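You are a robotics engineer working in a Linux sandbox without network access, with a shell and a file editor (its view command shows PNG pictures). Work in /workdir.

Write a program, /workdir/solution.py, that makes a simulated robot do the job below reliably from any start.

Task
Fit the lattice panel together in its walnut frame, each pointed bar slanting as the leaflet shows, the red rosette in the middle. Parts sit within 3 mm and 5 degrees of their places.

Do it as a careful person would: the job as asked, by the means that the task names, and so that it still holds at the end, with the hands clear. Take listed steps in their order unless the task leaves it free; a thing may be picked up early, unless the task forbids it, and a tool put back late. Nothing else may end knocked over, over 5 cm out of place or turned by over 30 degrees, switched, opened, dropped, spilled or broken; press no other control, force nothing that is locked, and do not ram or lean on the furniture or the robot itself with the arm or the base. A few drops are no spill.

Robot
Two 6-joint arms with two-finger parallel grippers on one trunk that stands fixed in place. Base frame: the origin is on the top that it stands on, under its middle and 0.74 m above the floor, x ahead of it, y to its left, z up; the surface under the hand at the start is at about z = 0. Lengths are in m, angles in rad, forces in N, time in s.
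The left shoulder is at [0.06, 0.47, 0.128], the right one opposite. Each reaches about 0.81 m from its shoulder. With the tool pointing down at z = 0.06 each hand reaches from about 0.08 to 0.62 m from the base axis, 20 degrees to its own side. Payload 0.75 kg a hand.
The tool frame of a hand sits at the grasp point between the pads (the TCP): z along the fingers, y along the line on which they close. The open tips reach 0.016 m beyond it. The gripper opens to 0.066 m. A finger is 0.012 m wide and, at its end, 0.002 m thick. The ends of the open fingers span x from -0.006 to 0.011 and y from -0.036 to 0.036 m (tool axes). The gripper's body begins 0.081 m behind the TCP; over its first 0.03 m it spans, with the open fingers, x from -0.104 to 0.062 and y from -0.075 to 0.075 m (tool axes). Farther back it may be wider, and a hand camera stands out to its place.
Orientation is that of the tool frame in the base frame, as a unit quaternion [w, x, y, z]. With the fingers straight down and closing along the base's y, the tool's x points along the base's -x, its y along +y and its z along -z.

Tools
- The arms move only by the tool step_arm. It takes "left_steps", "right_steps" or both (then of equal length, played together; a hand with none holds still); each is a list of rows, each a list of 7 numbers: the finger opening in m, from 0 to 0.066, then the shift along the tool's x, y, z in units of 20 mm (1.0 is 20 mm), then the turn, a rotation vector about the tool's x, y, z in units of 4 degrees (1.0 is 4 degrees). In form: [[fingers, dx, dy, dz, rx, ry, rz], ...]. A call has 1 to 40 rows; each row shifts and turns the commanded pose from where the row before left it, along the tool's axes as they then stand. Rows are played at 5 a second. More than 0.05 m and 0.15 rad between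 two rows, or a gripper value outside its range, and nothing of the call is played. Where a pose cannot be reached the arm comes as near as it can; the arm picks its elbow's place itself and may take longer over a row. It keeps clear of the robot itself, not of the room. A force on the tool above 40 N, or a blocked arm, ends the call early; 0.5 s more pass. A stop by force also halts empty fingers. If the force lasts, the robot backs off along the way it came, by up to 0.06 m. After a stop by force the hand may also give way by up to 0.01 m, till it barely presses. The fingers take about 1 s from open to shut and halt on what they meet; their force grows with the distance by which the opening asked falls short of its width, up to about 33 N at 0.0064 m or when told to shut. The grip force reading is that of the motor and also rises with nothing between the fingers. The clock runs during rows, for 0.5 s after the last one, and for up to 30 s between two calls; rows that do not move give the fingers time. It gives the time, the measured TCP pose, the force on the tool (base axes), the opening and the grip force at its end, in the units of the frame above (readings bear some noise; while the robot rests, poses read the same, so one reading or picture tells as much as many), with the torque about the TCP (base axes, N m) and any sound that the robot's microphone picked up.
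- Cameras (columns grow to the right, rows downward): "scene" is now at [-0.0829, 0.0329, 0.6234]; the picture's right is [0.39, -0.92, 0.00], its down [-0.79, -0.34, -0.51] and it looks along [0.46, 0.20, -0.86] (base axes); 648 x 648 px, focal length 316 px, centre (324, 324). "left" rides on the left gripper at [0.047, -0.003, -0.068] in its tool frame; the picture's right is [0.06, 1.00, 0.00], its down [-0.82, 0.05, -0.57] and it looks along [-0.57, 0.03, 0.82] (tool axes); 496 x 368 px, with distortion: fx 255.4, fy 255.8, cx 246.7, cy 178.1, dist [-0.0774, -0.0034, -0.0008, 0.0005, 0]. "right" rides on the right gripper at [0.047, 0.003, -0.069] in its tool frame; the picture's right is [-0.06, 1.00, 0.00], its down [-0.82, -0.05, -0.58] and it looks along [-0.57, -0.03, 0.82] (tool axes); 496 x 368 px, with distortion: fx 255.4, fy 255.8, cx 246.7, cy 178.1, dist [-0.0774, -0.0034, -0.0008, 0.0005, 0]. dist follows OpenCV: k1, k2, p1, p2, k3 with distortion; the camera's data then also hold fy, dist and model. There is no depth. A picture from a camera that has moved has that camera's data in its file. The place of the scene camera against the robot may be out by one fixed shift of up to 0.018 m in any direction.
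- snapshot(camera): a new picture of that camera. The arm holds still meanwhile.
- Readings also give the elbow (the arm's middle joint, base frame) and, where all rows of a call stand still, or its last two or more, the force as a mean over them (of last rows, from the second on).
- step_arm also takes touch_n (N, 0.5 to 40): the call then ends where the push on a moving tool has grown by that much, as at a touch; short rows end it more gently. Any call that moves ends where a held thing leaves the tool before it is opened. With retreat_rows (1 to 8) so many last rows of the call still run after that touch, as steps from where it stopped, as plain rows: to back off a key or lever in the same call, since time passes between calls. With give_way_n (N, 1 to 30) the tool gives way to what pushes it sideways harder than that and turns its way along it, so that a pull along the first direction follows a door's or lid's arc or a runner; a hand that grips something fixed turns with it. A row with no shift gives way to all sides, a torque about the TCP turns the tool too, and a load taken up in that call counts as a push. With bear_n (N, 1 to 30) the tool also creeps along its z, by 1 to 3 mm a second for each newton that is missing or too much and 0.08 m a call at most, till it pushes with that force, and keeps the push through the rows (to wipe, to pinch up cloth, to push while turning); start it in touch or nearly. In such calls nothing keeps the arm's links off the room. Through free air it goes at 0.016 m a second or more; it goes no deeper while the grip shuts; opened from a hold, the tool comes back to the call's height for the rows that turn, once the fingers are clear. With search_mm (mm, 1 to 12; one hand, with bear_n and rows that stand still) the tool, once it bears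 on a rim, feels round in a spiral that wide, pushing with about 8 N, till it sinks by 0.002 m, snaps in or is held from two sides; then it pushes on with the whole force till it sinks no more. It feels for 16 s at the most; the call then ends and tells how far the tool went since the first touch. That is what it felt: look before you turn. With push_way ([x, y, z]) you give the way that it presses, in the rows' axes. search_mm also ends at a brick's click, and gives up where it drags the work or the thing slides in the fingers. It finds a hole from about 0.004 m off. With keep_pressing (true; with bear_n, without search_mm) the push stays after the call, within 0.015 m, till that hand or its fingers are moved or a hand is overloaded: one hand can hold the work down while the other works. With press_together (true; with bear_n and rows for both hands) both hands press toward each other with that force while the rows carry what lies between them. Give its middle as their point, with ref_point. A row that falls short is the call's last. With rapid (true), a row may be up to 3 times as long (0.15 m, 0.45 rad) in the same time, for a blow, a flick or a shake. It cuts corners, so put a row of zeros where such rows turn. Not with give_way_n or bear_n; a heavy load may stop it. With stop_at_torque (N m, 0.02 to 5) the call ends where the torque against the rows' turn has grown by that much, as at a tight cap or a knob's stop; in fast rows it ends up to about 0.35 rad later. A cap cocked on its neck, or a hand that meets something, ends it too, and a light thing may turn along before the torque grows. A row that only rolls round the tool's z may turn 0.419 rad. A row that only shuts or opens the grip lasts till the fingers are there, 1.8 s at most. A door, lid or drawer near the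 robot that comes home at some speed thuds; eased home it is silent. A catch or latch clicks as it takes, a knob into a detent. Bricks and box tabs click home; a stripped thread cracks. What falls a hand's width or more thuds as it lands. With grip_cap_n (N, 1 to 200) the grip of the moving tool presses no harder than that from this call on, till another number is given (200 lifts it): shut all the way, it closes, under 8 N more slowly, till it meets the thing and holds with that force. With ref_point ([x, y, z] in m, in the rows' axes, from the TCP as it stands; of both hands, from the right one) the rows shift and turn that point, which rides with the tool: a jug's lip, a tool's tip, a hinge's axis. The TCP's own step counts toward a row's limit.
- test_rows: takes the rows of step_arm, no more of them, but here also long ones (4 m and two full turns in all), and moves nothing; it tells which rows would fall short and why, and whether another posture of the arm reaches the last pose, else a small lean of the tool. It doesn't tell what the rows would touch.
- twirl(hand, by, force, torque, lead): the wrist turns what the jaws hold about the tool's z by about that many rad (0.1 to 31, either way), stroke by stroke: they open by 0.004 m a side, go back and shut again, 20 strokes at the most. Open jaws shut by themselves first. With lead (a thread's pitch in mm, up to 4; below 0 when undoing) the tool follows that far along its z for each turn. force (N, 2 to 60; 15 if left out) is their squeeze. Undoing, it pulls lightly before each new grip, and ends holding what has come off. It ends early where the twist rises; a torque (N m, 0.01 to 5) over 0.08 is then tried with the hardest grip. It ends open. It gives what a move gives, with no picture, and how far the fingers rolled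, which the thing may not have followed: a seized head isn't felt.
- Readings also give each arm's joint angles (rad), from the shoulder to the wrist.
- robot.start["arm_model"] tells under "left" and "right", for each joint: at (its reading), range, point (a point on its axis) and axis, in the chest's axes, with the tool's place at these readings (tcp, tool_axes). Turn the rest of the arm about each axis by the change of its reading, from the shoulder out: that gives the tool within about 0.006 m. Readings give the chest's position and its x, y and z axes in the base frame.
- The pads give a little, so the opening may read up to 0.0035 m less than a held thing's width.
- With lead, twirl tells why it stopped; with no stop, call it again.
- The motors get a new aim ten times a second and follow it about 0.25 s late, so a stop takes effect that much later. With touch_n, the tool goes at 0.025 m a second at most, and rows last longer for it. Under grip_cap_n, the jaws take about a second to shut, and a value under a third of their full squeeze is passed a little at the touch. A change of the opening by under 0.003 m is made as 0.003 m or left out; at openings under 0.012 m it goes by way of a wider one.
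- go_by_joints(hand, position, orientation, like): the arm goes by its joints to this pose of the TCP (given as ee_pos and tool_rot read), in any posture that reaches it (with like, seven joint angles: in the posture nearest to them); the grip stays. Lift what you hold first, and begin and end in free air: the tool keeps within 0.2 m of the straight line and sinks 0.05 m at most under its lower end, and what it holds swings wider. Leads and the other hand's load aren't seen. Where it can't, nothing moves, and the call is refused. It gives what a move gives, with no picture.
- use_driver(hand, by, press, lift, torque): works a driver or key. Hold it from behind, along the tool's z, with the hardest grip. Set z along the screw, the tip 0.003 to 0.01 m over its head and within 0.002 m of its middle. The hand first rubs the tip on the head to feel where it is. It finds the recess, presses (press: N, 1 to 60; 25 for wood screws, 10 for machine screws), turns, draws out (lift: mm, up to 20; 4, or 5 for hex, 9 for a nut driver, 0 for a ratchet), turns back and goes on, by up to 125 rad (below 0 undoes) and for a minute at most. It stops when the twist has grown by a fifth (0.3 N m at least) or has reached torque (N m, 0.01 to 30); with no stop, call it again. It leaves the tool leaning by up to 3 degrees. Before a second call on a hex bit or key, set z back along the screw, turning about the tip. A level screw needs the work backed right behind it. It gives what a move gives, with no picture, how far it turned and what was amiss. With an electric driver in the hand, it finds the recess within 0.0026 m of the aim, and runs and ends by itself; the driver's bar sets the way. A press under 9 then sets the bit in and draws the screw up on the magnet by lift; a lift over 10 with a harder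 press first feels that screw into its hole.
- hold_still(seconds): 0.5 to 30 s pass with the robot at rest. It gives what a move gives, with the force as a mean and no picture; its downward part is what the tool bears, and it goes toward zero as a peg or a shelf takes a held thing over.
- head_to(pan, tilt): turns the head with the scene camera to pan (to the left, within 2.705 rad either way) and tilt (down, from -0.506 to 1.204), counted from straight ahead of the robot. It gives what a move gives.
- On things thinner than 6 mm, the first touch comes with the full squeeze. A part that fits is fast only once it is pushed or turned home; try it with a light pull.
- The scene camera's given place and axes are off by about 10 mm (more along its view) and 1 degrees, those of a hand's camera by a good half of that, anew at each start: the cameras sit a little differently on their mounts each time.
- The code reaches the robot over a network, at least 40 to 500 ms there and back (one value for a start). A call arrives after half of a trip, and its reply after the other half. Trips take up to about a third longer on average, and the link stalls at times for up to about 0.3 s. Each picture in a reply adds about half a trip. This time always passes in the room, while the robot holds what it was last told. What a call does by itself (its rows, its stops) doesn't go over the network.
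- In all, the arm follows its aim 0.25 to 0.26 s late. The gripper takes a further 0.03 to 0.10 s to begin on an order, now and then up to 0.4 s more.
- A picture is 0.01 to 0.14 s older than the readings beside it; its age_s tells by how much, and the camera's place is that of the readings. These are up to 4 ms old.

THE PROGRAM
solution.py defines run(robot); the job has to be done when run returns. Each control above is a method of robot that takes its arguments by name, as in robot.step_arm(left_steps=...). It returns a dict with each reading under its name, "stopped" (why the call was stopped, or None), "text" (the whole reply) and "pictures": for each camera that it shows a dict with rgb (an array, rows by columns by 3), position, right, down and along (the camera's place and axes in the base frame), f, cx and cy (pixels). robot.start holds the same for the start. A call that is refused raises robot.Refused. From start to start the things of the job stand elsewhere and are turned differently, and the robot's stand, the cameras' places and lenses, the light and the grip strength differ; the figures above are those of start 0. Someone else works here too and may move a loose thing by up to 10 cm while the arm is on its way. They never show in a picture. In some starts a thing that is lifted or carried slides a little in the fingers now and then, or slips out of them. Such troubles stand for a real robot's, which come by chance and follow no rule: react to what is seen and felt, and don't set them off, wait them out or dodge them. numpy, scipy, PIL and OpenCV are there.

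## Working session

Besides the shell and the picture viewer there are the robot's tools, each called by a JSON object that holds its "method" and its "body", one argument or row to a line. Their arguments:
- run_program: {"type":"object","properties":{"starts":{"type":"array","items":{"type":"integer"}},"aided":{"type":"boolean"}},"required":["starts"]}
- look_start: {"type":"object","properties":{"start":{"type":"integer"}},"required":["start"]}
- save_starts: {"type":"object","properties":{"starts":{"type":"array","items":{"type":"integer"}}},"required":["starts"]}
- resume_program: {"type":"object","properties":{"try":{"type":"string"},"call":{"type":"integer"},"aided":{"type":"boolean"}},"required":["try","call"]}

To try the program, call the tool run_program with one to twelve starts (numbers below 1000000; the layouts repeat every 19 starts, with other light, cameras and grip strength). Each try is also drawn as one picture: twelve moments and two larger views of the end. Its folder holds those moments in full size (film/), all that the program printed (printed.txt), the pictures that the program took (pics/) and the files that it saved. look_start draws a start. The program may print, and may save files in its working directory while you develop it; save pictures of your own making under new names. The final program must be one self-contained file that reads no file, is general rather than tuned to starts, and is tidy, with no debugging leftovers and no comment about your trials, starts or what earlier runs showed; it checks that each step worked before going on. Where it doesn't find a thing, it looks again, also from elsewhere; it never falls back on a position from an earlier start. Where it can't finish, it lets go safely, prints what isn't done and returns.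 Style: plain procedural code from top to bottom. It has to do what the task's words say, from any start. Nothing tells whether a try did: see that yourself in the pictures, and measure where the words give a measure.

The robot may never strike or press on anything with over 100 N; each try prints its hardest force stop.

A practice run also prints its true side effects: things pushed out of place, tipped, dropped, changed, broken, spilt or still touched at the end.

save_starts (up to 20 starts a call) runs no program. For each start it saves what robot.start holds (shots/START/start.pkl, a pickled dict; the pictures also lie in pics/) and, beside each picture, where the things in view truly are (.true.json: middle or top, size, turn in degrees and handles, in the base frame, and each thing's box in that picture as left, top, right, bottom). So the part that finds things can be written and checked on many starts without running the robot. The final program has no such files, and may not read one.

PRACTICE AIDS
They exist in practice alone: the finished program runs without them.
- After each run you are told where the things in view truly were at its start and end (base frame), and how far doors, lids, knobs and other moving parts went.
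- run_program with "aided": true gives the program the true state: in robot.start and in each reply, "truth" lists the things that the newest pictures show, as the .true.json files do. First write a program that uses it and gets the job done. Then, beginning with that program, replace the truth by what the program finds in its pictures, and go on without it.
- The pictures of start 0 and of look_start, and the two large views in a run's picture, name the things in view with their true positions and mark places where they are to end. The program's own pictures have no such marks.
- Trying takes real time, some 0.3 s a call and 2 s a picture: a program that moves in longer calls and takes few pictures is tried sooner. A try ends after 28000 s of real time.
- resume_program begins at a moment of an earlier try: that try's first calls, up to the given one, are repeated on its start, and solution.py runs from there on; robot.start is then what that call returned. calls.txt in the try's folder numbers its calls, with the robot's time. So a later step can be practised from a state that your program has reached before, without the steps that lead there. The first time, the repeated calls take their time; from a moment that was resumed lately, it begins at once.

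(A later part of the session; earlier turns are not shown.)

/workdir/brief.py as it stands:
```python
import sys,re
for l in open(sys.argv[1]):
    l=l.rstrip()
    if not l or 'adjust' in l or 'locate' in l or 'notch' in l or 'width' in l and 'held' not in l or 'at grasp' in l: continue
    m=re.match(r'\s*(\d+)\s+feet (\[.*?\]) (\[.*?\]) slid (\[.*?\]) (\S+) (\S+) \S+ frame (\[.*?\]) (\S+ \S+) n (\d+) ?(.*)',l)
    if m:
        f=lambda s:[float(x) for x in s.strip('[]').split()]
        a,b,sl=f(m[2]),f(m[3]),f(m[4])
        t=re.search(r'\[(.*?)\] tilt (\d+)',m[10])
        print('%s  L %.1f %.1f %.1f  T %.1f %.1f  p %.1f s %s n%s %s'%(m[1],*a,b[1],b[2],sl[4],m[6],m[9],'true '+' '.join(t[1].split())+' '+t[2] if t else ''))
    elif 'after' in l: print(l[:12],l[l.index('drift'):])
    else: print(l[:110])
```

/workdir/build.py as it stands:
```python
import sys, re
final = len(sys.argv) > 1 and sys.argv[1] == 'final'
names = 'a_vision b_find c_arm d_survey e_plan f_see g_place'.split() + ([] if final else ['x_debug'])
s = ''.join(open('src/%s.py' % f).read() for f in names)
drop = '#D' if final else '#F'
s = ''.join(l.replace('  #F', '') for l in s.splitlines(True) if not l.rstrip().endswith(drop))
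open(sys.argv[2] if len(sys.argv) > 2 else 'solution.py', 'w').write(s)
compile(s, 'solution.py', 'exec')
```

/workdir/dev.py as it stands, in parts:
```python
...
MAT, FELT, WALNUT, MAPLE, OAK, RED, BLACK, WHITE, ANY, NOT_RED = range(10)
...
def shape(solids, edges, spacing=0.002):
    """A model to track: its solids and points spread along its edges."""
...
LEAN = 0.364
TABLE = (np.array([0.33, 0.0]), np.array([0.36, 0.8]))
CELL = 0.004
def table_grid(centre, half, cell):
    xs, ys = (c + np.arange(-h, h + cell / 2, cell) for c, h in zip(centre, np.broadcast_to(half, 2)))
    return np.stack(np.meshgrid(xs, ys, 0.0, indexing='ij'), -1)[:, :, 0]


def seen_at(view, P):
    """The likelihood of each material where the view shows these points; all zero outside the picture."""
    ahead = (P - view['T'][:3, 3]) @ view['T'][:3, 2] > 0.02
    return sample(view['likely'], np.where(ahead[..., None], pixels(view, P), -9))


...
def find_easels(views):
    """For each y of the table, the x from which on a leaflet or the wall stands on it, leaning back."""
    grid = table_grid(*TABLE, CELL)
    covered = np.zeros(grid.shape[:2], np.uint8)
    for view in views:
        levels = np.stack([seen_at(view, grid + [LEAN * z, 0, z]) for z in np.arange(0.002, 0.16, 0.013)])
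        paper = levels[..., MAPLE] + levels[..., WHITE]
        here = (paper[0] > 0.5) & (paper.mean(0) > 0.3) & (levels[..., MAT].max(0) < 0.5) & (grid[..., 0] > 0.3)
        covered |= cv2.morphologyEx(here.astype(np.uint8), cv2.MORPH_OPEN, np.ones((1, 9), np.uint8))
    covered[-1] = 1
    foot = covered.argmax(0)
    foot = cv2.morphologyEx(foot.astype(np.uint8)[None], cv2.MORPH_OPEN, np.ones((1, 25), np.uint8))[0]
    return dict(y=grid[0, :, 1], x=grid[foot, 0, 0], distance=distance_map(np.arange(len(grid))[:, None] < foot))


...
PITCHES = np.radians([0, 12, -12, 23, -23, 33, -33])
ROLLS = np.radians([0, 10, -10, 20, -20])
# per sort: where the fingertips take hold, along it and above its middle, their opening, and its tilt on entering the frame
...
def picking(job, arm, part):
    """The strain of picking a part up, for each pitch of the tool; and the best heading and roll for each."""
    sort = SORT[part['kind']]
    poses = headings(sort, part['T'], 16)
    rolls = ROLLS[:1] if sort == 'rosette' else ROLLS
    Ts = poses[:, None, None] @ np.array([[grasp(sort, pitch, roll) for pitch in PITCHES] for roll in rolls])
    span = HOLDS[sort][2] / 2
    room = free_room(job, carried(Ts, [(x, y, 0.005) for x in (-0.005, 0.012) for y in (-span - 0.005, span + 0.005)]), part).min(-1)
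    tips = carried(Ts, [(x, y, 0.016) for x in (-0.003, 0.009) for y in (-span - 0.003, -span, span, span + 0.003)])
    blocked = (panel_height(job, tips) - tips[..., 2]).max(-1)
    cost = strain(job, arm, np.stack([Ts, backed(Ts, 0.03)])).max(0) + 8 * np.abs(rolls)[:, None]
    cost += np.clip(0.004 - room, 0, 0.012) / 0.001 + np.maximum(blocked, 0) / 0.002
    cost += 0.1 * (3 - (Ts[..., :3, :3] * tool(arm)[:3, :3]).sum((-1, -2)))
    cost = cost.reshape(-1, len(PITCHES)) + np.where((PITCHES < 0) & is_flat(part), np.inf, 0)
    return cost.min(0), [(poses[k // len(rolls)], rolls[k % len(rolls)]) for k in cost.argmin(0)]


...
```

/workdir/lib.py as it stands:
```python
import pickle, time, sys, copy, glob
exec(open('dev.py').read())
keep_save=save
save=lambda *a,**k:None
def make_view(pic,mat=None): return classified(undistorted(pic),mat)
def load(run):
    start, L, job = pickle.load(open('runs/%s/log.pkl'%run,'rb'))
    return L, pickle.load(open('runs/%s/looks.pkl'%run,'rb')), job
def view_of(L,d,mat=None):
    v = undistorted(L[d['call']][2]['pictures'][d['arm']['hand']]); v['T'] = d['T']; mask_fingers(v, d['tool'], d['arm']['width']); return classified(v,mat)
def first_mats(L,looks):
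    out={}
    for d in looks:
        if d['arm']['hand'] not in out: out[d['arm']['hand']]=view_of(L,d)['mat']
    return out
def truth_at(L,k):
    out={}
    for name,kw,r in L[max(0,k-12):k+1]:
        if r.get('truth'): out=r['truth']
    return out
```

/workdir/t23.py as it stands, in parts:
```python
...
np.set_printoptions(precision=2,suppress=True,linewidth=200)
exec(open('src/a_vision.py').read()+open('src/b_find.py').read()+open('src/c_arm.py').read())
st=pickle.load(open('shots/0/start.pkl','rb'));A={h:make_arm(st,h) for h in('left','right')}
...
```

View /workdir/shots/312/pics/000_scene.png

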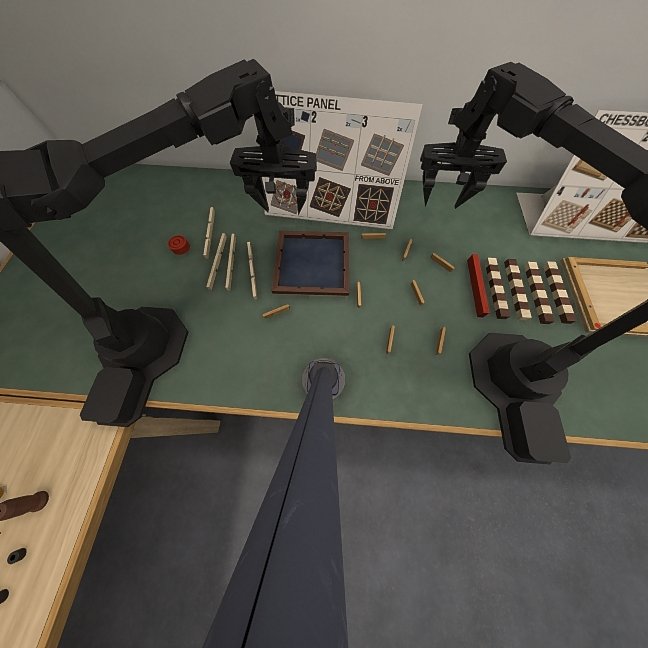

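```bash
cd /workdir; python3 -c "
import json
for s in (312,300,301):
  d=json.load(open('shots/%d/pics/000_scene.true.json'%s));print([(t['name'],t['centre'],t['size'],t['yaw'],t['tilt']) for t in d['things'] if 'lea' in t['name'] or 'card' in t['name'] or 'stand' in t['name']])
print({t['name'] for t in d['things']})"
cat > t48.py <<'E'
exec(open('lib.py').read())
import json
def find2(views):
    grid = table_grid(*TABLE, CELL)
    covered = np.zeros(grid.shape[:2], np.uint8)
    for view in views:
        levels = np.stack([seen_at(view, grid + [LEAN * z, 0, z]) for z in np.r_[0.002:0.04:0.003, 0.04:0.16:0.013]])
        paper = levels[..., MAPLE] + levels[..., WHITE]
        here = (paper[0] > 0.5) & (paper.mean(0) > 0.3) & (levels[..., MAT].max(0) < 0.5) & (grid[..., 0] > 0.3)
        covered |= cv2.morphologyEx(here.astype(np.uint8), cv2.MORPH_OPEN, np.ones((1, 9), np.uint8))
    covered[-1] = 1
    foot = covered.argmax(0)
    foot = cv2.morphologyEx(foot.astype(np.uint8)[None], cv2.MORPH_OPEN, np.ones((1, 25), np.uint8))[0]
    return dict(y=grid[0, :, 1], x=grid[foot, 0, 0])
for s in range(int(sys.argv[1]),int(sys.argv[2])):
    S=pickle.load(open('shots/%d/start.pkl'%s,'rb')); v=make_view(S['pictures']['scene'])
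    out=[]
    for f in (find_easels,find2):
        e=f([v]); k=(e['x']<0.6)&(e['y']>-0.3)&(e['y']<0.6); y,x=e['y'][k],e['x'][k]
        if len(y)<10: out.append('none'); continue
        r=least_squares(lambda p:p[0]+p[1]*y-x,[0.5,0],loss='cauchy',f_scale=0.003)
        out.append('y %4.0f..%4.0f dent %3.0f gap %3.0f slope %.2f'%(y[0]*1e3,y[-1]*1e3,r.fun.max()*1e3,-r.fun.min()*1e3,r.x[1]))
    print(s,s%19,' | '.join(out))
E
(python3 t48.py 300 330 > ka.out & python3 t48.py 330 360 > kb.out; wait); cat ka.out kb.out
```

```text
[]
[('leaflet', [0.607, 0.13, 0.133], [0.42, 0.193, 0.265], -93.0, 0)]
[('leaflet', [0.607, 0.026, 0.133], [0.42, 0.193, 0.265], -90.0, 0)]
{'red rosette', 'red caul', 'leaflet', 'notched maple strip', 'walnut lattice frame', 'pointed oak bar'}
300 15 y -116.. 304 dent   3 gap 108 slope 0.04 | y -112.. 344 dent   3 gap 104 slope 0.04
301 16 y -208.. 244 dent   0 gap  44 slope -0.00 | y -204.. 244 dent   0 gap  44 slope 0.00
302 17 y -300.. 116 dent   2 gap  70 slope 0.02 | y -300.. 116 dent   2 gap  70 slope 0.02
303 18 y -192.. 156 dent   2 gap   8 slope -0.02 | y -228.. 200 dent   2 gap   9 slope -0.02
304 0 y  -96.. 352 dent   2 gap  73 slope -0.01 | y  -96.. 352 dent   2 gap  73 slope -0.01
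305 1 y   80.. 532 dent   2 gap  35 slope 0.02 | y   80.. 532 dent   2 gap  35 slope 0.02
306 2 y -112.. 344 dent   1 gap  98 slope 0.01 | y -112.. 344 dent   1 gap  98 slope 0.01
307 3 y -296.. 140 dent   2 gap  47 slope 0.03 | y -296.. 140 dent   2 gap  47 slope 0.03
308 4 y -160.. 280 dent   4 gap  28 slope 0.00 | y -160.. 280 dent   4 gap  28 slope 0.00
309 5 y -184.. 268 dent   2 gap  82 slope -0.04 | y -184.. 268 dent   2 gap  82 slope -0.04
310 6 y -136.. 284 dent   2 gap  71 slope 0.02 | y -164.. 288 dent   2 gap  74 slope 0.02
311 7 y -204.. 220 dent   4 gap  23 slope 0.05 | y -200.. 236 dent   4 gap  14 slope 0.05
312 8 y -172.. 240 dent  19 gap  18 slope 0.08 | y -172.. 252 dent   2 gap  63 slope 0.07
313 9 y -296.. 120 dent   2 gap  39 slope 0.01 | y -296.. 120 dent   2 gap  39 slope 0.01
314 10 y  -56.. 276 dent   4 gap  57 slope 0.00 | y -136.. 296 dent   4 gap  99 slope 0.01
315 11 y   52.. 524 dent   2 gap 102 slope -0.02 | y   52.. 524 dent   2 gap 102 slope -0.02
316 12 y  -60.. 368 dent   0 gap  88 slope 0.00 | y  -68.. 368 dent   0 gap  88 slope 0.00
317 13 y -104.. 332 dent   3 gap  40 slope -0.07 | y -104.. 348 dent   3 gap  85 slope -0.07
318 14 y -204.. 176 dent   3 gap   3 slope 0.06 | y -240.. 192 dent   2 gap  83 slope 0.06
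319 15 y  -88.. 308 dent   3 gap   7 slope 0.05 | y  -88.. 312 dent   3 gap  30 slope 0.05
320 16 y -188.. 204 dent   0 gap  20 slope -0.00 | y -188.. 208 dent   0 gap  36 slope -0.00
321 17 y -300.. 132 dent   0 gap  80 slope 0.00 | y -300.. 132 dent   0 gap  76 slope 0.00
322 18 y -208.. 196 dent   2 gap  73 slope -0.01 | y -208.. 196 dent   2 gap  73 slope -0.01
323 0 y    8.. 320 dent   2 gap  43 slope 0.02 | y  -64.. 320 dent   2 gap  43 slope 0.02
324 1 y   56.. 488 dent   2 gap  49 slope 0.03 | y   56.. 508 dent   2 gap  49 slope 0.03
325 2 y -132.. 320 dent   4 gap  69 slope 0.03 | y -132.. 320 dent   3 gap  69 slope 0.03
326 3 y -280.. 152 dent   3 gap  83 slope 0.06 | y -280.. 152 dent   3 gap  83 slope 0.06
327 4 y  -92.. 276 dent   3 gap  70 slope 0.04 | y -164.. 276 dent   3 gap  57 slope 0.04
328 5 y -212.. 228 dent   3 gap  54 slope -0.05 | y -212.. 228 dent   3 gap  56 slope -0.06
329 6 y -160.. 280 dent   2 gap  27 slope 0.02 | y -160.. 288 dent   2 gap  51 slope 0.02
330 7 y -204.. 168 dent   3 gap  19 slope 0.05 | y -200.. 172 dent   2 gap  10 slope 0.04
331 8 y -204.. 252 dent   4 gap  90 slope 0.09 | y -204.. 252 dent   3 gap  90 slope 0.09
332 9 y -284.. 144 dent   0 gap  96 slope 0.00 | y -284.. 144 dent   0 gap 100 slope 0.00
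333 10 y -120.. 300 dent   2 gap  60 slope -0.03 | y -124.. 300 dent   2 gap  60 slope -0.03
334 11 y   72.. 556 dent   3 gap  98 slope -0.01 | y   72.. 556 dent   3 gap  98 slope -0.01
335 12 y    8.. 352 dent   2 gap  57 slope -0.02 | y  -76.. 352 dent   2 gap  29 slope -0.02
336 13 y  -88.. 392 dent   3 gap 105 slope -0.07 | y  -88.. 392 dent   3 gap 106 slope -0.08
337 14 y -216.. 184 dent   2 gap  35 slope 0.06 | y -216.. 184 dent   2 gap  35 slope 0.06
338 15 y  -60.. 376 dent   4 gap  28 slope 0.07 | y  -60.. 384 dent   4 gap  27 slope 0.06
339 16 y -204.. 232 dent   2 gap  20 slope -0.01 | y -204.. 244 dent   2 gap  57 slope -0.01
340 17 y -300.. 116 dent   2 gap  10 slope 0.02 | y -300.. 120 dent   2 gap  28 slope 0.02
341 18 y -172.. 212 dent   3 gap  22 slope -0.04 | y -204.. 212 dent   3 gap  26 slope -0.03
342 0 y -104.. 332 dent   2 gap  78 slope -0.02 | y -104.. 332 dent   2 gap  78 slope -0.02
343 1 y   80.. 512 dent   2 gap  28 slope 0.01 | y   80.. 524 dent   2 gap  48 slope 0.01
344 2 y -116.. 348 dent  17 gap 102 slope 0.03 | y -116.. 348 dent   3 gap 102 slope 0.04
345 3 y -280.. 148 dent   3 gap  47 slope 0.04 | y -280.. 148 dent   3 gap  47 slope 0.04
346 4 y -148.. 288 dent   2 gap  66 slope 0.03 | y -148.. 288 dent   2 gap  66 slope 0.03
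347 5 y -192.. 172 dent   3 gap  13 slope -0.07 | y -192.. 180 dent   3 gap  27 slope -0.07
348 6 y  -92.. 232 dent  19 gap  73 slope 0.03 | y -136.. 240 dent   3 gap  51 slope 0.03
349 7 y -184.. 240 dent   2 gap  90 slope 0.04 | y -184.. 240 dent   2 gap  90 slope 0.04
350 8 y -208.. 236 dent   3 gap  22 slope 0.06 | y -204.. 244 dent   3 gap  38 slope 0.06
351 9 y -300.. 112 dent   2 gap  47 slope 0.02 | y -300.. 112 dent   2 gap  43 slope 0.02
352 10 y  -88.. 276 dent   3 gap  60 slope 0.03 | y  -92.. 276 dent   3 gap  59 slope 0.04
353 11 y   80.. 528 dent   2 gap  50 slope -0.02 | y   80.. 556 dent   3 gap  99 slope -0.02
354 12 y  -80.. 372 dent   2 gap  33 slope -0.01 | y  -76.. 372 dent   2 gap  33 slope -0.01
355 13 y -112.. 344 dent   4 gap  94 slope -0.10 | y -112.. 344 dent   3 gap  95 slope -0.11
356 14 y -272.. 212 dent   3 gap 142 slope 0.08 | y -268.. 220 dent   3 gap 141 slope 0.08
357 15 y  -84.. 360 dent   3 gap  44 slope 0.05 | y  -84.. 364 dent   3 gap  59 slope 0.05
358 16 y -212.. 224 dent   2 gap  13 slope 0.01 | y -212.. 236 dent   2 gap  44 slope 0.01
359 17 y -296.. 136 dent   0 gap  52 slope -0.00 | y -296.. 136 dent   0 gap  48 slope -0.00
```

```bash
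cd /workdir; cat > ed.py <<'E'
def sub(p,a,b):
    s=open('/workdir/src/'+p).read(); assert s.count(a)==1,(p,a,s.count(a)); open('/workdir/src/'+p,'w').write(s.replace(a,b))
E
python3 - <<'E'
from ed import sub
sub('b_find.py',"np.arange(0.002, 0.16, 0.013)","np.r_[0.002:0.04:0.003, 0.04:0.16:0.013]")
sub('e_plan.py',"ROLLS = np.radians([0, 10, -10, 20, -20])","ROLLS = np.radians([0, 10, -10, 20, -20, 30, -30])")
sub('e_plan.py',"+ 8 * np.abs(rolls)[:, None]\n","+ (8 * np.abs(rolls) + 5 * (np.abs(rolls) > 0.4))[:, None]\n")
E
python3 build.py dbg dev.py
python3 brief.py runs/021_start314/notes.txt > /tmp/b; grep -n -e RETRY -e LOST -e back -e 'SET DOWN' /tmp/b | head -20; n=$(grep -n RETRY /tmp/b | head -1 | cut -d: -f1); sed -n "$((n-16)),$((n+75))p" /tmp/b | cut -c1-130
```

```text
164: 480   RETRY
182: 522   RETRY
195: 542   back [ 8.  22.7]
217: 598   back [ 9.7 16.3]
244: 665   RETRY
245: 667 SET DOWN
246: 680 LOST 0.0659
266: 751   back [12.7 18.5]
288: 802   back [11.5 12.1]
 440   lead
442  L -1.2 0.7 8.6  T 0.8 17.2  p -0.2 s 0.90 n102 true -0.5 0.7 12.7 6
 442   home
444  L 0.2 -0.1 9.6  T 0.1 21.3  p -0.1 s 0.86 n103 true 1.6 -0. 15.7 9
 444   trail
452  L -1.0 -0.2 5.2  T 0.4 13.9  p 1.5 s 0.94 n104 true -0.6 -0.7 9.7 7
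 452   down
455  L -2.1 0.8 7.7  T 1.1 16.5  p 5.5 s 0.94 n105 true -3.4 0.8 10.7 8
 455   home
457  L -0.5 -0.1 10.3  T 0.0 23.1  p 0.4 s 0.95 n106 true 0.2 0. 15.7 11
 457   trail
466  L -0.8 -0.3 7.8  T 0.4 15.2  p 0.2 s 0.93 n107 true -0.4 -0.6 10.7 7
 466   home
468  L -0.8 -0.0 12.0  T -0.2 24.4  p -0.0 s 0.90 n108 true -0.4 -0.6 16.7 10
 468   trail
480  L -1.2 -0.8 9.7  T -0.4 17.0  p 0.0 s 0.88 n109 true -1.8 -0.6 12.7 7
 480   RETRY
482  L -4.3 0.1 43.6  T 0.5 52.6  p 0.4 s 0.91 n110 true -3.9 0.2 46.7 7
 482   hover
484  L -2.1 -1.4 26.2  T -1.0 35.7  p -0.1 s 0.95 n111 true -1.8 -0.6 29.7 8
 484   lead
486  L -3.7 -1.0 9.7  T -0.8 18.7  p -0.2 s 0.93 n112 true -4. -1.2 12.7 8
 486   home
488  L 0.2 0.5 10.9  T 0.6 22.7  p 0.3 s 0.90 n113 true 0.3 0. 15.7 10
 488   trail
496  L -1.6 0.5 8.7  T 0.8 16.1  p 0.1 s 0.94 n114 true -0.2 0.8 11.7 6
 496   home
498  L 0.3 -0.9 12.3  T -0.2 24.3  p -0.0 s 0.87 n115 true 1.2 -0.6 16.7 10
 498   trail
508  L -2.6 1.4 9.0  T 1.7 16.6  p 0.0 s 0.96 n116 true -2.3 1.7 11.7 7
 508   home
510  L -1.7 -0.1 13.6  T 0.1 26.3  p -0.0 s 0.86 n117 true -0.9 0.2 18.7 11
 510   trail
522  L -2.1 -0.7 10.2  T -1.3 18.2  p 0.1 s 0.92 n118 true -2.4 -1.2 12.7 7
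 522   RETRY
524  L -5.4 0.5 44.0  T 0.5 53.5  p 0.4 s 0.89 n119 true -4.5 -0.3 47.7 8
 524   hover
526  L -4.9 -1.2 28.1  T -1.2 37.6  p -0.0 s 0.93 n120 true -3.8 -1.1 31.7 8
527  L -4.4 -0.0 25.9  T -0.2 35.6  p 0.0 s 0.95 n121 true -3.1 -0.4 29.7 8
 527   lead
530  L -2.2 0.3 11.7  T 0.4 21.0  p -0.2 s 0.89 n122 true -0.9 0.2 15.7 8
 530   home
532  L 1.2 -0.0 14.5  T 0.3 24.2  p -0.1 s 0.94 n123 true 1.9 0. 18.7 8
 532   trail
539  L -0.2 -0.5 3.4  T -0.4 10.1  p 0.1 s 0.96 n124 true -0.2 -0.6 5.7 6
 539   down
542  L 0.2 -1.3 5.4  T -0.4 6.1  p 0.2 s 0.91 n125 true -1.7 -0.5 4.7 1
 542   back [ 8.  22.7]
544  L 1.7 -0.3 8.6  T -1.5 10.4  p 0.0 s 0.92 n126 true 1. -0.7 8.7 2
546  L 0.4 -0.0 1.3  T -0.3 1.6  p -0.3 s 0.94 n127 true -0.3 0.8 0.7 1
 546   release [1.3 1.6]
 550   after drift [ 4.9 19.2]
 550 move bar [161.  69.   9.] -> [64.  0.] left pitch 12 cost 3.5 direct 3.5
 566 held slid [-0.5  0.1 -0.5 -0.5 -0.4 -0.3] 0.85 0.85 33 width 7.0
570  L -3.1 -0.8 39.6  T -1.3 47.1  p -0.6 s 0.91 n132 true -2.4 -1.9 42.7 7
 570   hover
572  L -1.8 0.6 22.5  T 0.9 31.5  p 0.1 s 0.93 n133 true -0.9 0.9 26.7 8
 572   lead
574  L 1.0 0.9 8.5  T 1.2 16.6  p -0.7 s 0.87 n134 true 0.5 0.8 10.7 8
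 574   home
577  L 1.3 0.4 5.3  T 1.0 20.8  p 2.4 s 0.89 n135 true 1.2 0.1 11.7 11
 577   trail
585  L -0.4 1.1 3.9  T 0.2 15.5  p 3.5 s 0.88 n136 true -0.9 0.9 8.7 9
 585   home
587  L -0.9 0.4 10.9  T 0.1 24.0  p 0.1 s 0.87 n137 true 0.6 -0.6 16.7 11
 587   trail
596  L 0.3 0.5 3.2  T 0.4 10.1  p 0.5 s 0.89 n138 true -0.1 0.1 5.7 6
 596   down
598  L 1.3 0.8 2.0  T 0.5 4.1  p 1.1 s 0.85 n139 true -0.1 0.1 1.7 1
 598   back [ 9.7 16.3]
601  L 1.2 2.1 2.3  T 0.2 4.9  p 0.4 s 0.88 n140 true 0. 0. 2.7 1
603  L 0.8 1.0 0.7  T 0.6 1.2  p -0.2 s 0.93 n141 true -0.7 0.7 -0.3 0
 603   release [0.7 1.2]
 607   after drift [11.1 10. ]
 607 move bar [ 545. -252.    9.] -> [-64.  64.] right pitch 33 cost 4.6 direct 4.6
 623 held slid [ 1.8 -0.8 -0.9  0.6 -0.1  0.8] 0.93 0.93 37 width 7.0
631  L -4.4 -1.7 47.1  T -2.4 56.9  p -0.2 s 0.94 n146 true -2.1 -2.1 51.7 8
 631   hover
632  L -3.9 3.3 27.7  T 4.0 37.1  p 0.0 s 0.91 n147 true -2.1 3.5 31.7 7
634  L -2.0 0.9 21.3  T 1.6 30.9  p 0.6 s 0.97 n148 true 0. 1.4 25.7 7
 634   lead
636  L -2.7 0.2 7.2  T -0.0 17.0  p -0.1 s 0.93 n149 true -1.4 0. 11.7 7
 636   home
638  L 0.2 0.0 10.1  T 0.7 21.9  p -0.1 s 0.96 n150 true 1.4 0. 15.7 8
 638   trail
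646  L -1.2 -0.4 7.9  T -0.0 14.5  p -0.0 s 0.93 n151 true 0. 0. 10.7 5
 646   down
648  L -0.8 0.1 8.1  T -0.3 15.0  p 4.1 s 0.93 n152 true -0.5 -0.7 10.7 5
 648   home
651  L 0.7 -0.0 10.3  T 0.3 22.4  p 0.2 s 0.94 n153 true 1.6 0. 15.7 9
 651   trail
660  L -0.6 0.1 5.8  T -0.1 14.4  p 1.1 s 0.92 n154 true -0.5 -0.7 9.7 7
```

```bash
cd /workdir; for d in runs/01[4-7]_* runs/021_*; do [ -f $d/notes.txt ] && echo "$(basename $d) trail $(grep -c ' trail' $d/notes.txt) after $(grep -c ' after' $d/notes.txt) retry $(grep -c RETRY $d/notes.txt) back $(grep -c ' back' $d/notes.txt) $(grep ' after' $d/notes.txt | tail -1 | sed 's/.*drift/drift/')"; done; python3 brief.py runs/021_start314/notes.txt | sed -n '238,330p' | cut -c1-120
```

```text
016_start102 trail 14 after 13 retry 0 back 0 drift [-7.1  2.7]
016_start103 trail 17 after 13 retry 1 back 0 drift [9.7 6. ]
016_start105 trail 13 after 13 retry 0 back 0 drift [-6.3 -8.6]
016_start107 trail 13 after 13 retry 0 back 0 drift [10.7  5.2]
017_start200 trail 4 after 4 retry 0 back 0 drift [-2.8  6.2]
017_start201 trail 12 after 12 retry 0 back 0 drift [-3.9  8.8]
017_start202 trail 15 after 13 retry 0 back 1 drift [ 18.7 -12.7]
017_start203 trail 12 after 12 retry 0 back 0 drift [3.  4.1]
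017_start204 trail 15 after 9 retry 46 back 1 2244 STOP stopped in row 14 (left hand): the force on the tool passed its limit at 40 N (the readings are from after the stop); the commanded pose is now the measured one ['stopped in row 14 (left hand): the force on the tool passed its limit at 40 N (the readings are from after the stop); the commanded pose is now the measured one']
017_start205 trail 51 after 10 retry 36 back 0 drift [-0.7  4.4]
017_start206 trail 0 after 0 retry 0 back 0 
017_start207 trail 17 after 13 retry 4 back 2 drift [  3.5 -14.9]
021_start206 trail 14 after 13 retry 0 back 0 drift [-3.2 -7.7]
021_start208 trail 2 after 2 retry 0 back 0 drift [1.8 0.8]
021_start210 trail 12 after 12 retry 0 back 0 drift [9.2 5.8]
021_start212 trail 13 after 13 retry 1 back 0 drift [ 1.5 -2.2]
021_start213 trail 13 after 13 retry 0 back 0 drift [6.  5.1]
021_start308 trail 0 after 0 retry 1 back 0 
021_start314 trail 26 after 13 retry 3 back 4 drift [8.  6.5]
021_start323 trail 13 after 13 retry 0 back 0 drift [5.1 5.4]
021_start329 trail 14 after 13 retry 0 back 0 drift [-4.4  3.4]
021_start335 trail 13 after 13 retry 0 back 0 drift [12.5  3.1]
 651   trail
660  L -0.6 0.1 5.8  T -0.1 14.4  p 1.1 s 0.92 n154 true -0.5 -0.7 9.7 7
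 660   down
662  L -0.7 0.1 9.4  T -0.5 14.5  p 2.7 s 0.89 n155 true -1.9 -0.8 11.7 5
 662   home
665  L -1.6 -1.0 15.1  T -1.2 27.7  p 0.3 s 0.95 n156 true 0.4 -1.5 20.7 10
 665   RETRY
 667 SET DOWN
 680 LOST 0.0659
 692 survey [390.3  64.3] ['bar', 'bar', 'bar', 'bar']
 705 inspect 0.95/45/-1.4 0.92/32/-1.4 0.96/31/-4.1 0.88/23/-1.5 0.90/37/-2.4 - 0.97/20/-1.0 0.91/17/-1.9 - 0.
 710 inspect 0.91/35/-1.4 0.95/44/-1.4 0.96/33/-1.4 0.88/23/-1.3 0.93/35/-2.4 - 0.89/8/-2.8 0.97/16/-1.1 - 0.9
 714 inspect 0.92/32/-1.7 0.97/44/-1.4 0.92/25/-1.5 0.93/31/-1.3 0.92/37/-1.9 - 0.96/16/-1.1 0.91/13/-1.0 - 0.
 714 fallen flat_bar [424.  158.2  26.3] yaw -20 lean [-31.2 -15.9] support 0.38 met 14 n 160 true [451.  56. 
 714 search 0 [('bar', 293, -92, 9), ('bar', 125, -110, 9), ('bar', 203, 3, 9), ('bar', 398, -170, 9)] [1, 1, 
 714 move bar [203.   3.   9.] -> [-64.   0.] left pitch 0 cost 0.0 direct 0.0
 731 held slid [ 0.8  0.  -0.7 -0.9  0.2 -0.6] 0.89 0.89 30 width 7.0
735  L -3.7 -2.2 40.3  T -2.8 49.7  p 0.2 s 0.96 n166 true -2.2 -2. 44.7 7
 735   hover
737  L -2.2 1.1 23.8  T 1.1 33.1  p 0.1 s 0.95 n167 true -0.9 0.9 28.7 7
 737   lead
740  L -2.8 1.6 10.0  T 1.3 19.1  p -0.1 s 0.90 n168 true -1.6 1.6 14.7 7
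 740   home
741  L 0.1 0.1 11.2  T -0.2 22.9  p 0.1 s 0.92 n169 true 2. -0.4 16.7 8
 741   trail
749  L -0.1 -0.0 7.3  T -0.2 11.3  p -1.8 s 0.88 n170 true -0.8 -0.5 7.7 5
 749   down
751  L 0.2 -0.2 2.1  T -0.1 2.4  p -0.2 s 0.93 n171 true -0.8 -0.5 0.7 2
 751   back [12.7 18.5]
753  L 0.3 0.7 1.4  T 0.8 2.6  p 0.8 s 0.95 n172 true -0.1 0.1 0.7 2
755  L 0.1 0.7 0.3  T 0.8 1.6  p 0.9 s 0.90 n173 true -1.5 0.1 -0.3 0
 755   release [0.3 1.6]
 759   after drift [12.7 13.1]
 759 move bar [293. -93.   9.] -> [64. 64.] left pitch 23 cost 4.6 direct 4.6
 762 note None ["left hand out of reach, approached as far as the arm can: row 8 (row 8: the arm would meet th
 762 move bar [ 398. -171.    9.] -> [-64.  64.] right pitch 33 cost 6.0 direct 6.0
 779 held slid [ 1.1 -0.7 -1.1  0.3  0.9  1. ] 0.92 0.92 36 width 7.0
784  L -0.7 -1.2 33.5  T -1.8 42.0  p 0.0 s 0.96 n178 true 1.6 -1.4 37.7 6
 784   hover
785  L -3.8 2.3 25.1  T 2.8 34.4  p -0.1 s 0.92 n179 true -1.3 2.8 29.7 7
786  L -2.8 3.1 23.3  T 3.2 32.2  p 0.0 s 0.94 n180 true -0.6 3.5 27.7 6
788  L -3.2 1.0 24.1  T 1.2 33.4  p -0.0 s 0.97 n181 true -0.6 0.7 28.7 7
 788   lead
790  L -2.5 0.4 11.4  T 1.1 20.5  p -0.1 s 0.94 n182 true -0.6 0.7 15.7 6
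 790   home
792  L -0.3 -0.3 12.6  T 0.7 22.1  p -0.1 s 0.96 n183 true 3. 0. 17.7 7
 792   trail
800  L -1.5 -0.1 2.6  T 0.8 9.2  p -0.0 s 0.94 n184 true 0. 0. 5.7 4
 800   down
802  L -1.0 0.3 5.0  T 0.6 4.9  p -0.1 s 0.98 n185 true -0.7 0.7 4.7 1
 802   back [11.5 12.1]
804  L 0.7 0.1 8.1  T 2.4 8.7  p -0.0 s 0.92 n186 true -0.3 1.4 8.7 1
807  L 0.2 -0.3 0.3  T 0.3 0.5  p -0.0 s 0.97 n187 true 0.3 -0.8 0.7 1
 807   release [0.3 0.5]
 811   after drift [6.7 6.7]
 811 move bar [ 125. -111.    9.] -> [ 0. 64.] left pitch -23 cost 6.9 direct 6.9
 830 held slid [-1.  -0.2 -3.2 -0.6 -0.   0.1] 0.95 0.95 28 width 7.0
838  L -7.5 6.8 38.9  T 5.5 49.8  p 0.3 s 0.93 n192 true -6. 6.4 43.7 8
 838   hover
840  L -3.2 1.5 22.7  T 1.5 33.1  p 0.5 s 0.91 n193 true -1.9 2. 27.7 7
841  L -2.4 0.5 22.6  T 0.5 32.1  p -0.1 s 0.90 n194 true -1.2 1.3 27.7 7
 841   lead
844  L -2.8 -0.7 9.5  T -0.9 19.4  p 0.5 s 0.87 n195 true -1.2 -0.1 13.7 7
 844   home
846  L -0.6 -0.2 7.8  T 0.2 19.1  p -0.2 s 0.84 n196 true 0.9 0.5 12.7 8
 846   trail
854  L -0.7 -1.0 2.3  T -0.8 8.2  p -0.3 s 0.95 n197 true -0.5 -0.8 4.7 4
 854   down
856  L 0.2 -1.3 0.6  T -1.3 4.7  p 2.7 s 0.92 n198 true 0.1 -1.6 2.7 1
858  L 0.9 -1.0 0.5  T -1.3 0.6  p 0.1 s 0.88 n199 true 0.9 -0.9 0.7 2
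 858   release [0.5 0.6]
 862   after drift [7.2 5.9]
 862 move bar [293. -93.   9.] -> [64. 64.] left pitch 23 cost 10.0 direct 10.0
 869 fallen bar [291.8 -92.8   8.5] yaw 2 lean [-0.8  0.5] support 0.93 met 59 n 202 true [290. -97.   9.] yaw
 881 held slid [-1.1  0.3 -0.3  0.3 -0.4 -0.6] 0.88 0.88 33 width 7.0
885  L 2.0 4.1 38.4  T 4.1 47.7  p 0.2 s 0.85 n206 true 2.6 2.7 41.7 7
 885   hover
886  L -2.3 -0.7 22.8  T -1.2 31.4  p -0.4 s 0.93 n207 true -2.5 -2.1 25.7 7
 886   lead
889  L -2.8 -0.4 8.5  T -0.7 17.2  p -0.2 s 0.84 n208 true -3.2 -1.4 11.7 8
 889   home
891  L 0.0 -0.3 7.4  T -0.3 19.9  p 0.5 s 0.80 n209 true 1. -1.5 12.7 10
 891   trail
899  L -1.6 0.4 0.4  T 1.4 7.9  p 0.7 s 0.85 n210 true -0.3 -0. 4.7 5
 899   down
902  L -0.2 -0.1 1.8  T -0.0 2.8  p 0.7 s 0.84 n211 true 0.3 -0.8 2.7 1
904  L -0.6 0.3 -0.1  T 0.2 0.3  p 0.0 s 0.92 n212 true -1.1 -0.7 -0.3 1
 904   release [-0.1  0.3]
 908   after drift [8.  6.5]
 912 inspect 0.95/42/-1.2 0.92/30/-1.6 0.93/32/-1.6 0.85/20/-1.6 0.92/36/-2.7 0.92/25/-1.7 0.96/20/-1.4 0.87/1
 916 inspect 0.90/34/-1.2 0.96/42/-1.4 0.93/31/-1.4 0.84/20/-1.4 0.91/36/-2.5 0.86/14/-0.7 0.93/9/-3.0 0.96/17
 921 inspect 0.92/30/-1.8 0.97/41/-2.8 0.88/23/-1.6 0.93/31/-1.4 0.93/36/-1.7 0.94/16/-1.1 0.95/17/-1.2 0.89/1
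 921 done [1, 1, 1, 1, 1, 1, 1, 1, 1, 1, 1, 1, 1]
```

```bash
cd /workdir; python3 - <<'E'
import re,glob,numpy as np,json,collections
f=lambda s:[float(x) for x in s.strip('[]').split()]
rows=[]
for p in sorted(glob.glob('runs/01[2-9]_*/notes.txt')+glob.glob('runs/02*/notes.txt')+glob.glob('runs/01[2-9]_*/printed.txt')):
    if any(k in p for k in('017_start204','017_start205')): continue
    kind=None; last=None; stage=None; home=None
    for l in open(p,errors='ignore'):
        m=re.match(r'\s*\d+ move (\w+) .*-> (\[.*?\]) (\w+) pitch (\S+)',l)
        if m: kind=m[1]; place=f(m[2]); pitch=float(m[4]); hand=m[3]; k=0
        w=l.split()
        if len(w)==2 and w[1] in('hover','lead','home','trail','down'): stage=w[1]
        m=re.match(r'\s*(\d+)\s+feet (\[.*?\]) (\[.*?\])',l)
        if m and kind=='bar':
            if stage=='home': home=f(m[2]),f(m[3])
            if stage=='trail': rows.append((p.split('/')[1],place,hand,pitch,k,home[0][2],f(m[2])[2],f(m[3])[2])); k+=1; stage=None
print(len(rows))
a=np.array([r[4:] for r in rows])
for lo,hi in((0,7),(7,8.5),(8.5,10),(10,11.5),(11.5,13),(13,15)):
    s=a[(a[:,1]>=lo)&(a[:,1]<hi)]; print(lo,hi,len(s),'in',(s[:,3]<13).sum(),'wedged',((s[:,3]>=13)&(s[:,3]<17.3)).sum(),'out',(s[:,3]>=17.3).sum())
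for r in rows:
    if r[-1]>=13: print(r)
print({s:[t['size'] for t in json.load(open('shots/%d/pics/000_scene.true.json'%s))['things'] if t['name'] in('walnut lattice frame','pointed oak bar')][:2] for s in (314,323,329)})
E
```

```text
269
0 7 16 in 14 wedged 1 out 1
7 8.5 33 in 26 wedged 5 out 2
8.5 10 80 in 68 wedged 6 out 6
10 11.5 74 in 51 wedged 14 out 9
11.5 13 43 in 29 wedged 8 out 6
13 15 21 in 9 wedged 7 out 5
('013_start0', [64.0, 64.0], 'left', 0.0, 0, 11.5, 28.8, 27.6)
('013_start0', [64.0, 64.0], 'left', 0.0, 1, 15.8, 16.0, 14.4)
('013_start0', [64.0, 64.0], 'left', 0.0, 2, 10.8, 31.3, 29.9)
('013_start0', [-64.0, -64.0], 'left', 0.0, 0, 12.2, 32.2, 30.4)
('013_start0', [-64.0, -64.0], 'left', 0.0, 1, 9.7, 30.1, 30.1)
('013_start0', [-64.0, -64.0], 'left', 0.0, 2, 10.7, 31.7, 30.4)
('013_start0', [64.0, -64.0], 'left', 0.0, 0, 11.5, 29.2, 30.5)
('013_start0', [64.0, -64.0], 'left', 0.0, 1, 13.8, 12.2, 14.8)
('013_start0', [64.0, -64.0], 'left', 0.0, 2, 13.9, 15.1, 14.0)
('013_start0', [64.0, -64.0], 'left', 0.0, 3, 6.0, 27.5, 24.5)
('013_start0', [-64.0, 64.0], 'left', 0.0, 0, 13.8, 14.3, 13.1)
('013_start0', [0.0, -64.0], 'left', 0.0, 0, 12.3, 31.4, 30.2)
('013_start0', [0.0, -64.0], 'left', 0.0, 1, 11.0, 33.1, 31.5)
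('013_start0', [0.0, -64.0], 'left', 0.0, 2, 11.3, 30.1, 30.1)
('013_start0', [0.0, -64.0], 'left', 0.0, 3, 14.8, 14.2, 13.4)
('013_start0', [0.0, -64.0], 'left', 0.0, 4, 9.9, 30.9, 28.9)
('013_start0', [0.0, -64.0], 'left', 0.0, 0, 10.4, 41.8, 48.3)
('013_start0', [0.0, -64.0], 'left', 0.0, 1, 15.3, 13.2, 16.1)
('013_start0', [0.0, -64.0], 'left', 0.0, 2, 10.9, 28.7, 28.6)
('014_start100', [-64.0, 0.0], 'right', 23.0, 0, 11.5, 15.1, 17.7)
('014_start101', [0.0, -64.0], 'right', 12.0, 0, 8.0, 13.7, 16.5)
('014_start101', [0.0, -64.0], 'right', 12.0, 1, 10.3, 13.8, 16.9)
('014_start101', [0.0, -64.0], 'right', 12.0, 2, 9.3, 13.5, 17.4)
('014_start101', [-64.0, 0.0], 'right', 33.0, 0, 9.4, 15.0, 16.9)
('014_start101', [-64.0, 0.0], 'right', 33.0, 1, 9.7, 15.7, 17.4)
('014_start101', [-64.0, 0.0], 'right', 33.0, 2, 9.3, 16.1, 16.9)
('014_start101', [-64.0, 0.0], 'right', 33.0, 3, 11.2, 19.0, 17.9)
('014_start104', [64.0, 0.0], 'right', 0.0, 0, 10.0, 14.0, 16.3)
('014_start104', [64.0, 64.0], 'right', 0.0, 0, 11.6, 13.7, 14.8)
('014_start104', [0.0, 64.0], 'right', 0.0, 0, 10.8, 13.7, 13.9)
('014_start108', [0.0, -64.0], 'right', 0.0, 0, 8.1, 14.1, 15.7)
('014_start108', [-64.0, 64.0], 'right', 23.0, 0, 7.9, 16.2, 18.2)
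('014_start108', [-64.0, 0.0], 'right', 23.0, 0, 8.4, 11.3, 18.0)
('014_start108', [-64.0, 0.0], 'right', 23.0, 1, 9.0, 5.9, 18.5)
('014_start109', [64.0, 0.0], 'left', 12.0, 0, 12.7, 12.7, 14.3)
('014_start109', [64.0, 0.0], 'left', 12.0, 1, 13.3, 11.8, 14.0)
('014_start109', [64.0, 0.0], 'left', 12.0, 2, 13.6, 13.3, 14.5)
('014_start111', [0.0, -64.0], 'right', 0.0, 0, 9.4, 16.5, 18.8)
('014_start111', [0.0, -64.0], 'right', 0.0, 1, 11.4, 15.1, 15.4)
('014_start111', [0.0, -64.0], 'right', 0.0, 2, 10.8, 13.0, 13.4)
('014_start111', [0.0, -64.0], 'right', 0.0, 3, 12.5, 13.0, 13.7)
('014_start111', [0.0, -64.0], 'right', 0.0, 4, 12.4, 13.1, 14.0)
('014_start111', [0.0, -64.0], 'right', 0.0, 5, 8.2, 15.3, 15.7)
('014_start111', [0.0, -64.0], 'right', 0.0, 6, 11.1, 13.6, 17.2)
('014_start111', [-64.0, 0.0], 'right', 23.0, 0, 11.4, 17.0, 18.0)
('014_start111', [-64.0, 0.0], 'right', 23.0, 1, 13.6, 16.8, 18.2)
('014_start111', [-64.0, 0.0], 'right', 23.0, 2, 13.2, 15.2, 18.0)
('014_start111', [-64.0, 0.0], 'right', 23.0, 3, 10.0, 16.7, 18.2)
('014_start111', [-64.0, 0.0], 'right', 23.0, 4, 11.9, 14.9, 17.9)
('014_start111', [-64.0, 0.0], 'right', 23.0, 0, 10.1, 12.3, 13.4)
('016_start102', [64.0, -64.0], 'right', 12.0, 0, 8.5, 6.6, 14.0)
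('016_start103', [64.0, 64.0], 'left', 0.0, 0, 9.8, 7.4, 13.7)
('016_start103', [64.0, 64.0], 'left', 0.0, 1, 11.5, 7.1, 13.7)
('016_start103', [64.0, 64.0], 'left', 0.0, 2, 10.0, 6.3, 14.5)
('016_start103', [64.0, 0.0], 'left', 12.0, 0, 10.1, 7.0, 13.7)
('017_start202', [-64.0, 0.0], 'left', 12.0, 0, 14.3, 9.7, 18.9)
('017_start202', [-64.0, 0.0], 'left', 12.0, 1, 13.6, 6.5, 16.2)
('017_start203', [64.0, 64.0], 'left', 0.0, 0, 11.7, 6.2, 13.4)
('017_start207', [64.0, 0.0], 'left', 12.0, 0, 9.8, 7.9, 14.8)
('017_start207', [64.0, 0.0], 'left', 12.0, 1, 13.0, 10.2, 17.8)
('017_start207', [64.0, 0.0], 'left', 12.0, 2, 8.2, 7.2, 14.2)
('021_start314', [64.0, -64.0], 'right', 23.0, 0, 9.6, 5.2, 13.9)
('021_start314', [64.0, -64.0], 'right', 23.0, 1, 10.3, 7.8, 15.2)
('021_start314', [64.0, -64.0], 'right', 23.0, 2, 12.0, 9.7, 17.0)
('021_start314', [64.0, -64.0], 'right', 23.0, 3, 10.9, 8.7, 16.1)
('021_start314', [64.0, -64.0], 'right', 23.0, 4, 12.3, 9.0, 16.6)
('021_start314', [64.0, -64.0], 'right', 23.0, 5, 13.6, 10.2, 18.2)
('021_start314', [64.0, 0.0], 'left', 12.0, 0, 5.3, 3.9, 15.5)
('021_start314', [-64.0, 64.0], 'right', 33.0, 0, 10.1, 7.9, 14.5)
('021_start314', [-64.0, 64.0], 'right', 33.0, 1, 10.3, 5.8, 14.4)
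('021_start329', [64.0, -64.0], 'right', 23.0, 0, 11.3, 7.0, 14.1)
('021_start329', [64.0, 64.0], 'left', 12.0, 0, 7.8, 4.1, 13.6)
{314: [[0.216, 0.216, 0.022], [0.078, 0.008, 0.018]], 323: [[0.216, 0.216, 0.022], [0.078, 0.008, 0.018]], 329: [[0.216, 0.216, 0.022], [0.078, 0.008, 0.018]]}
```

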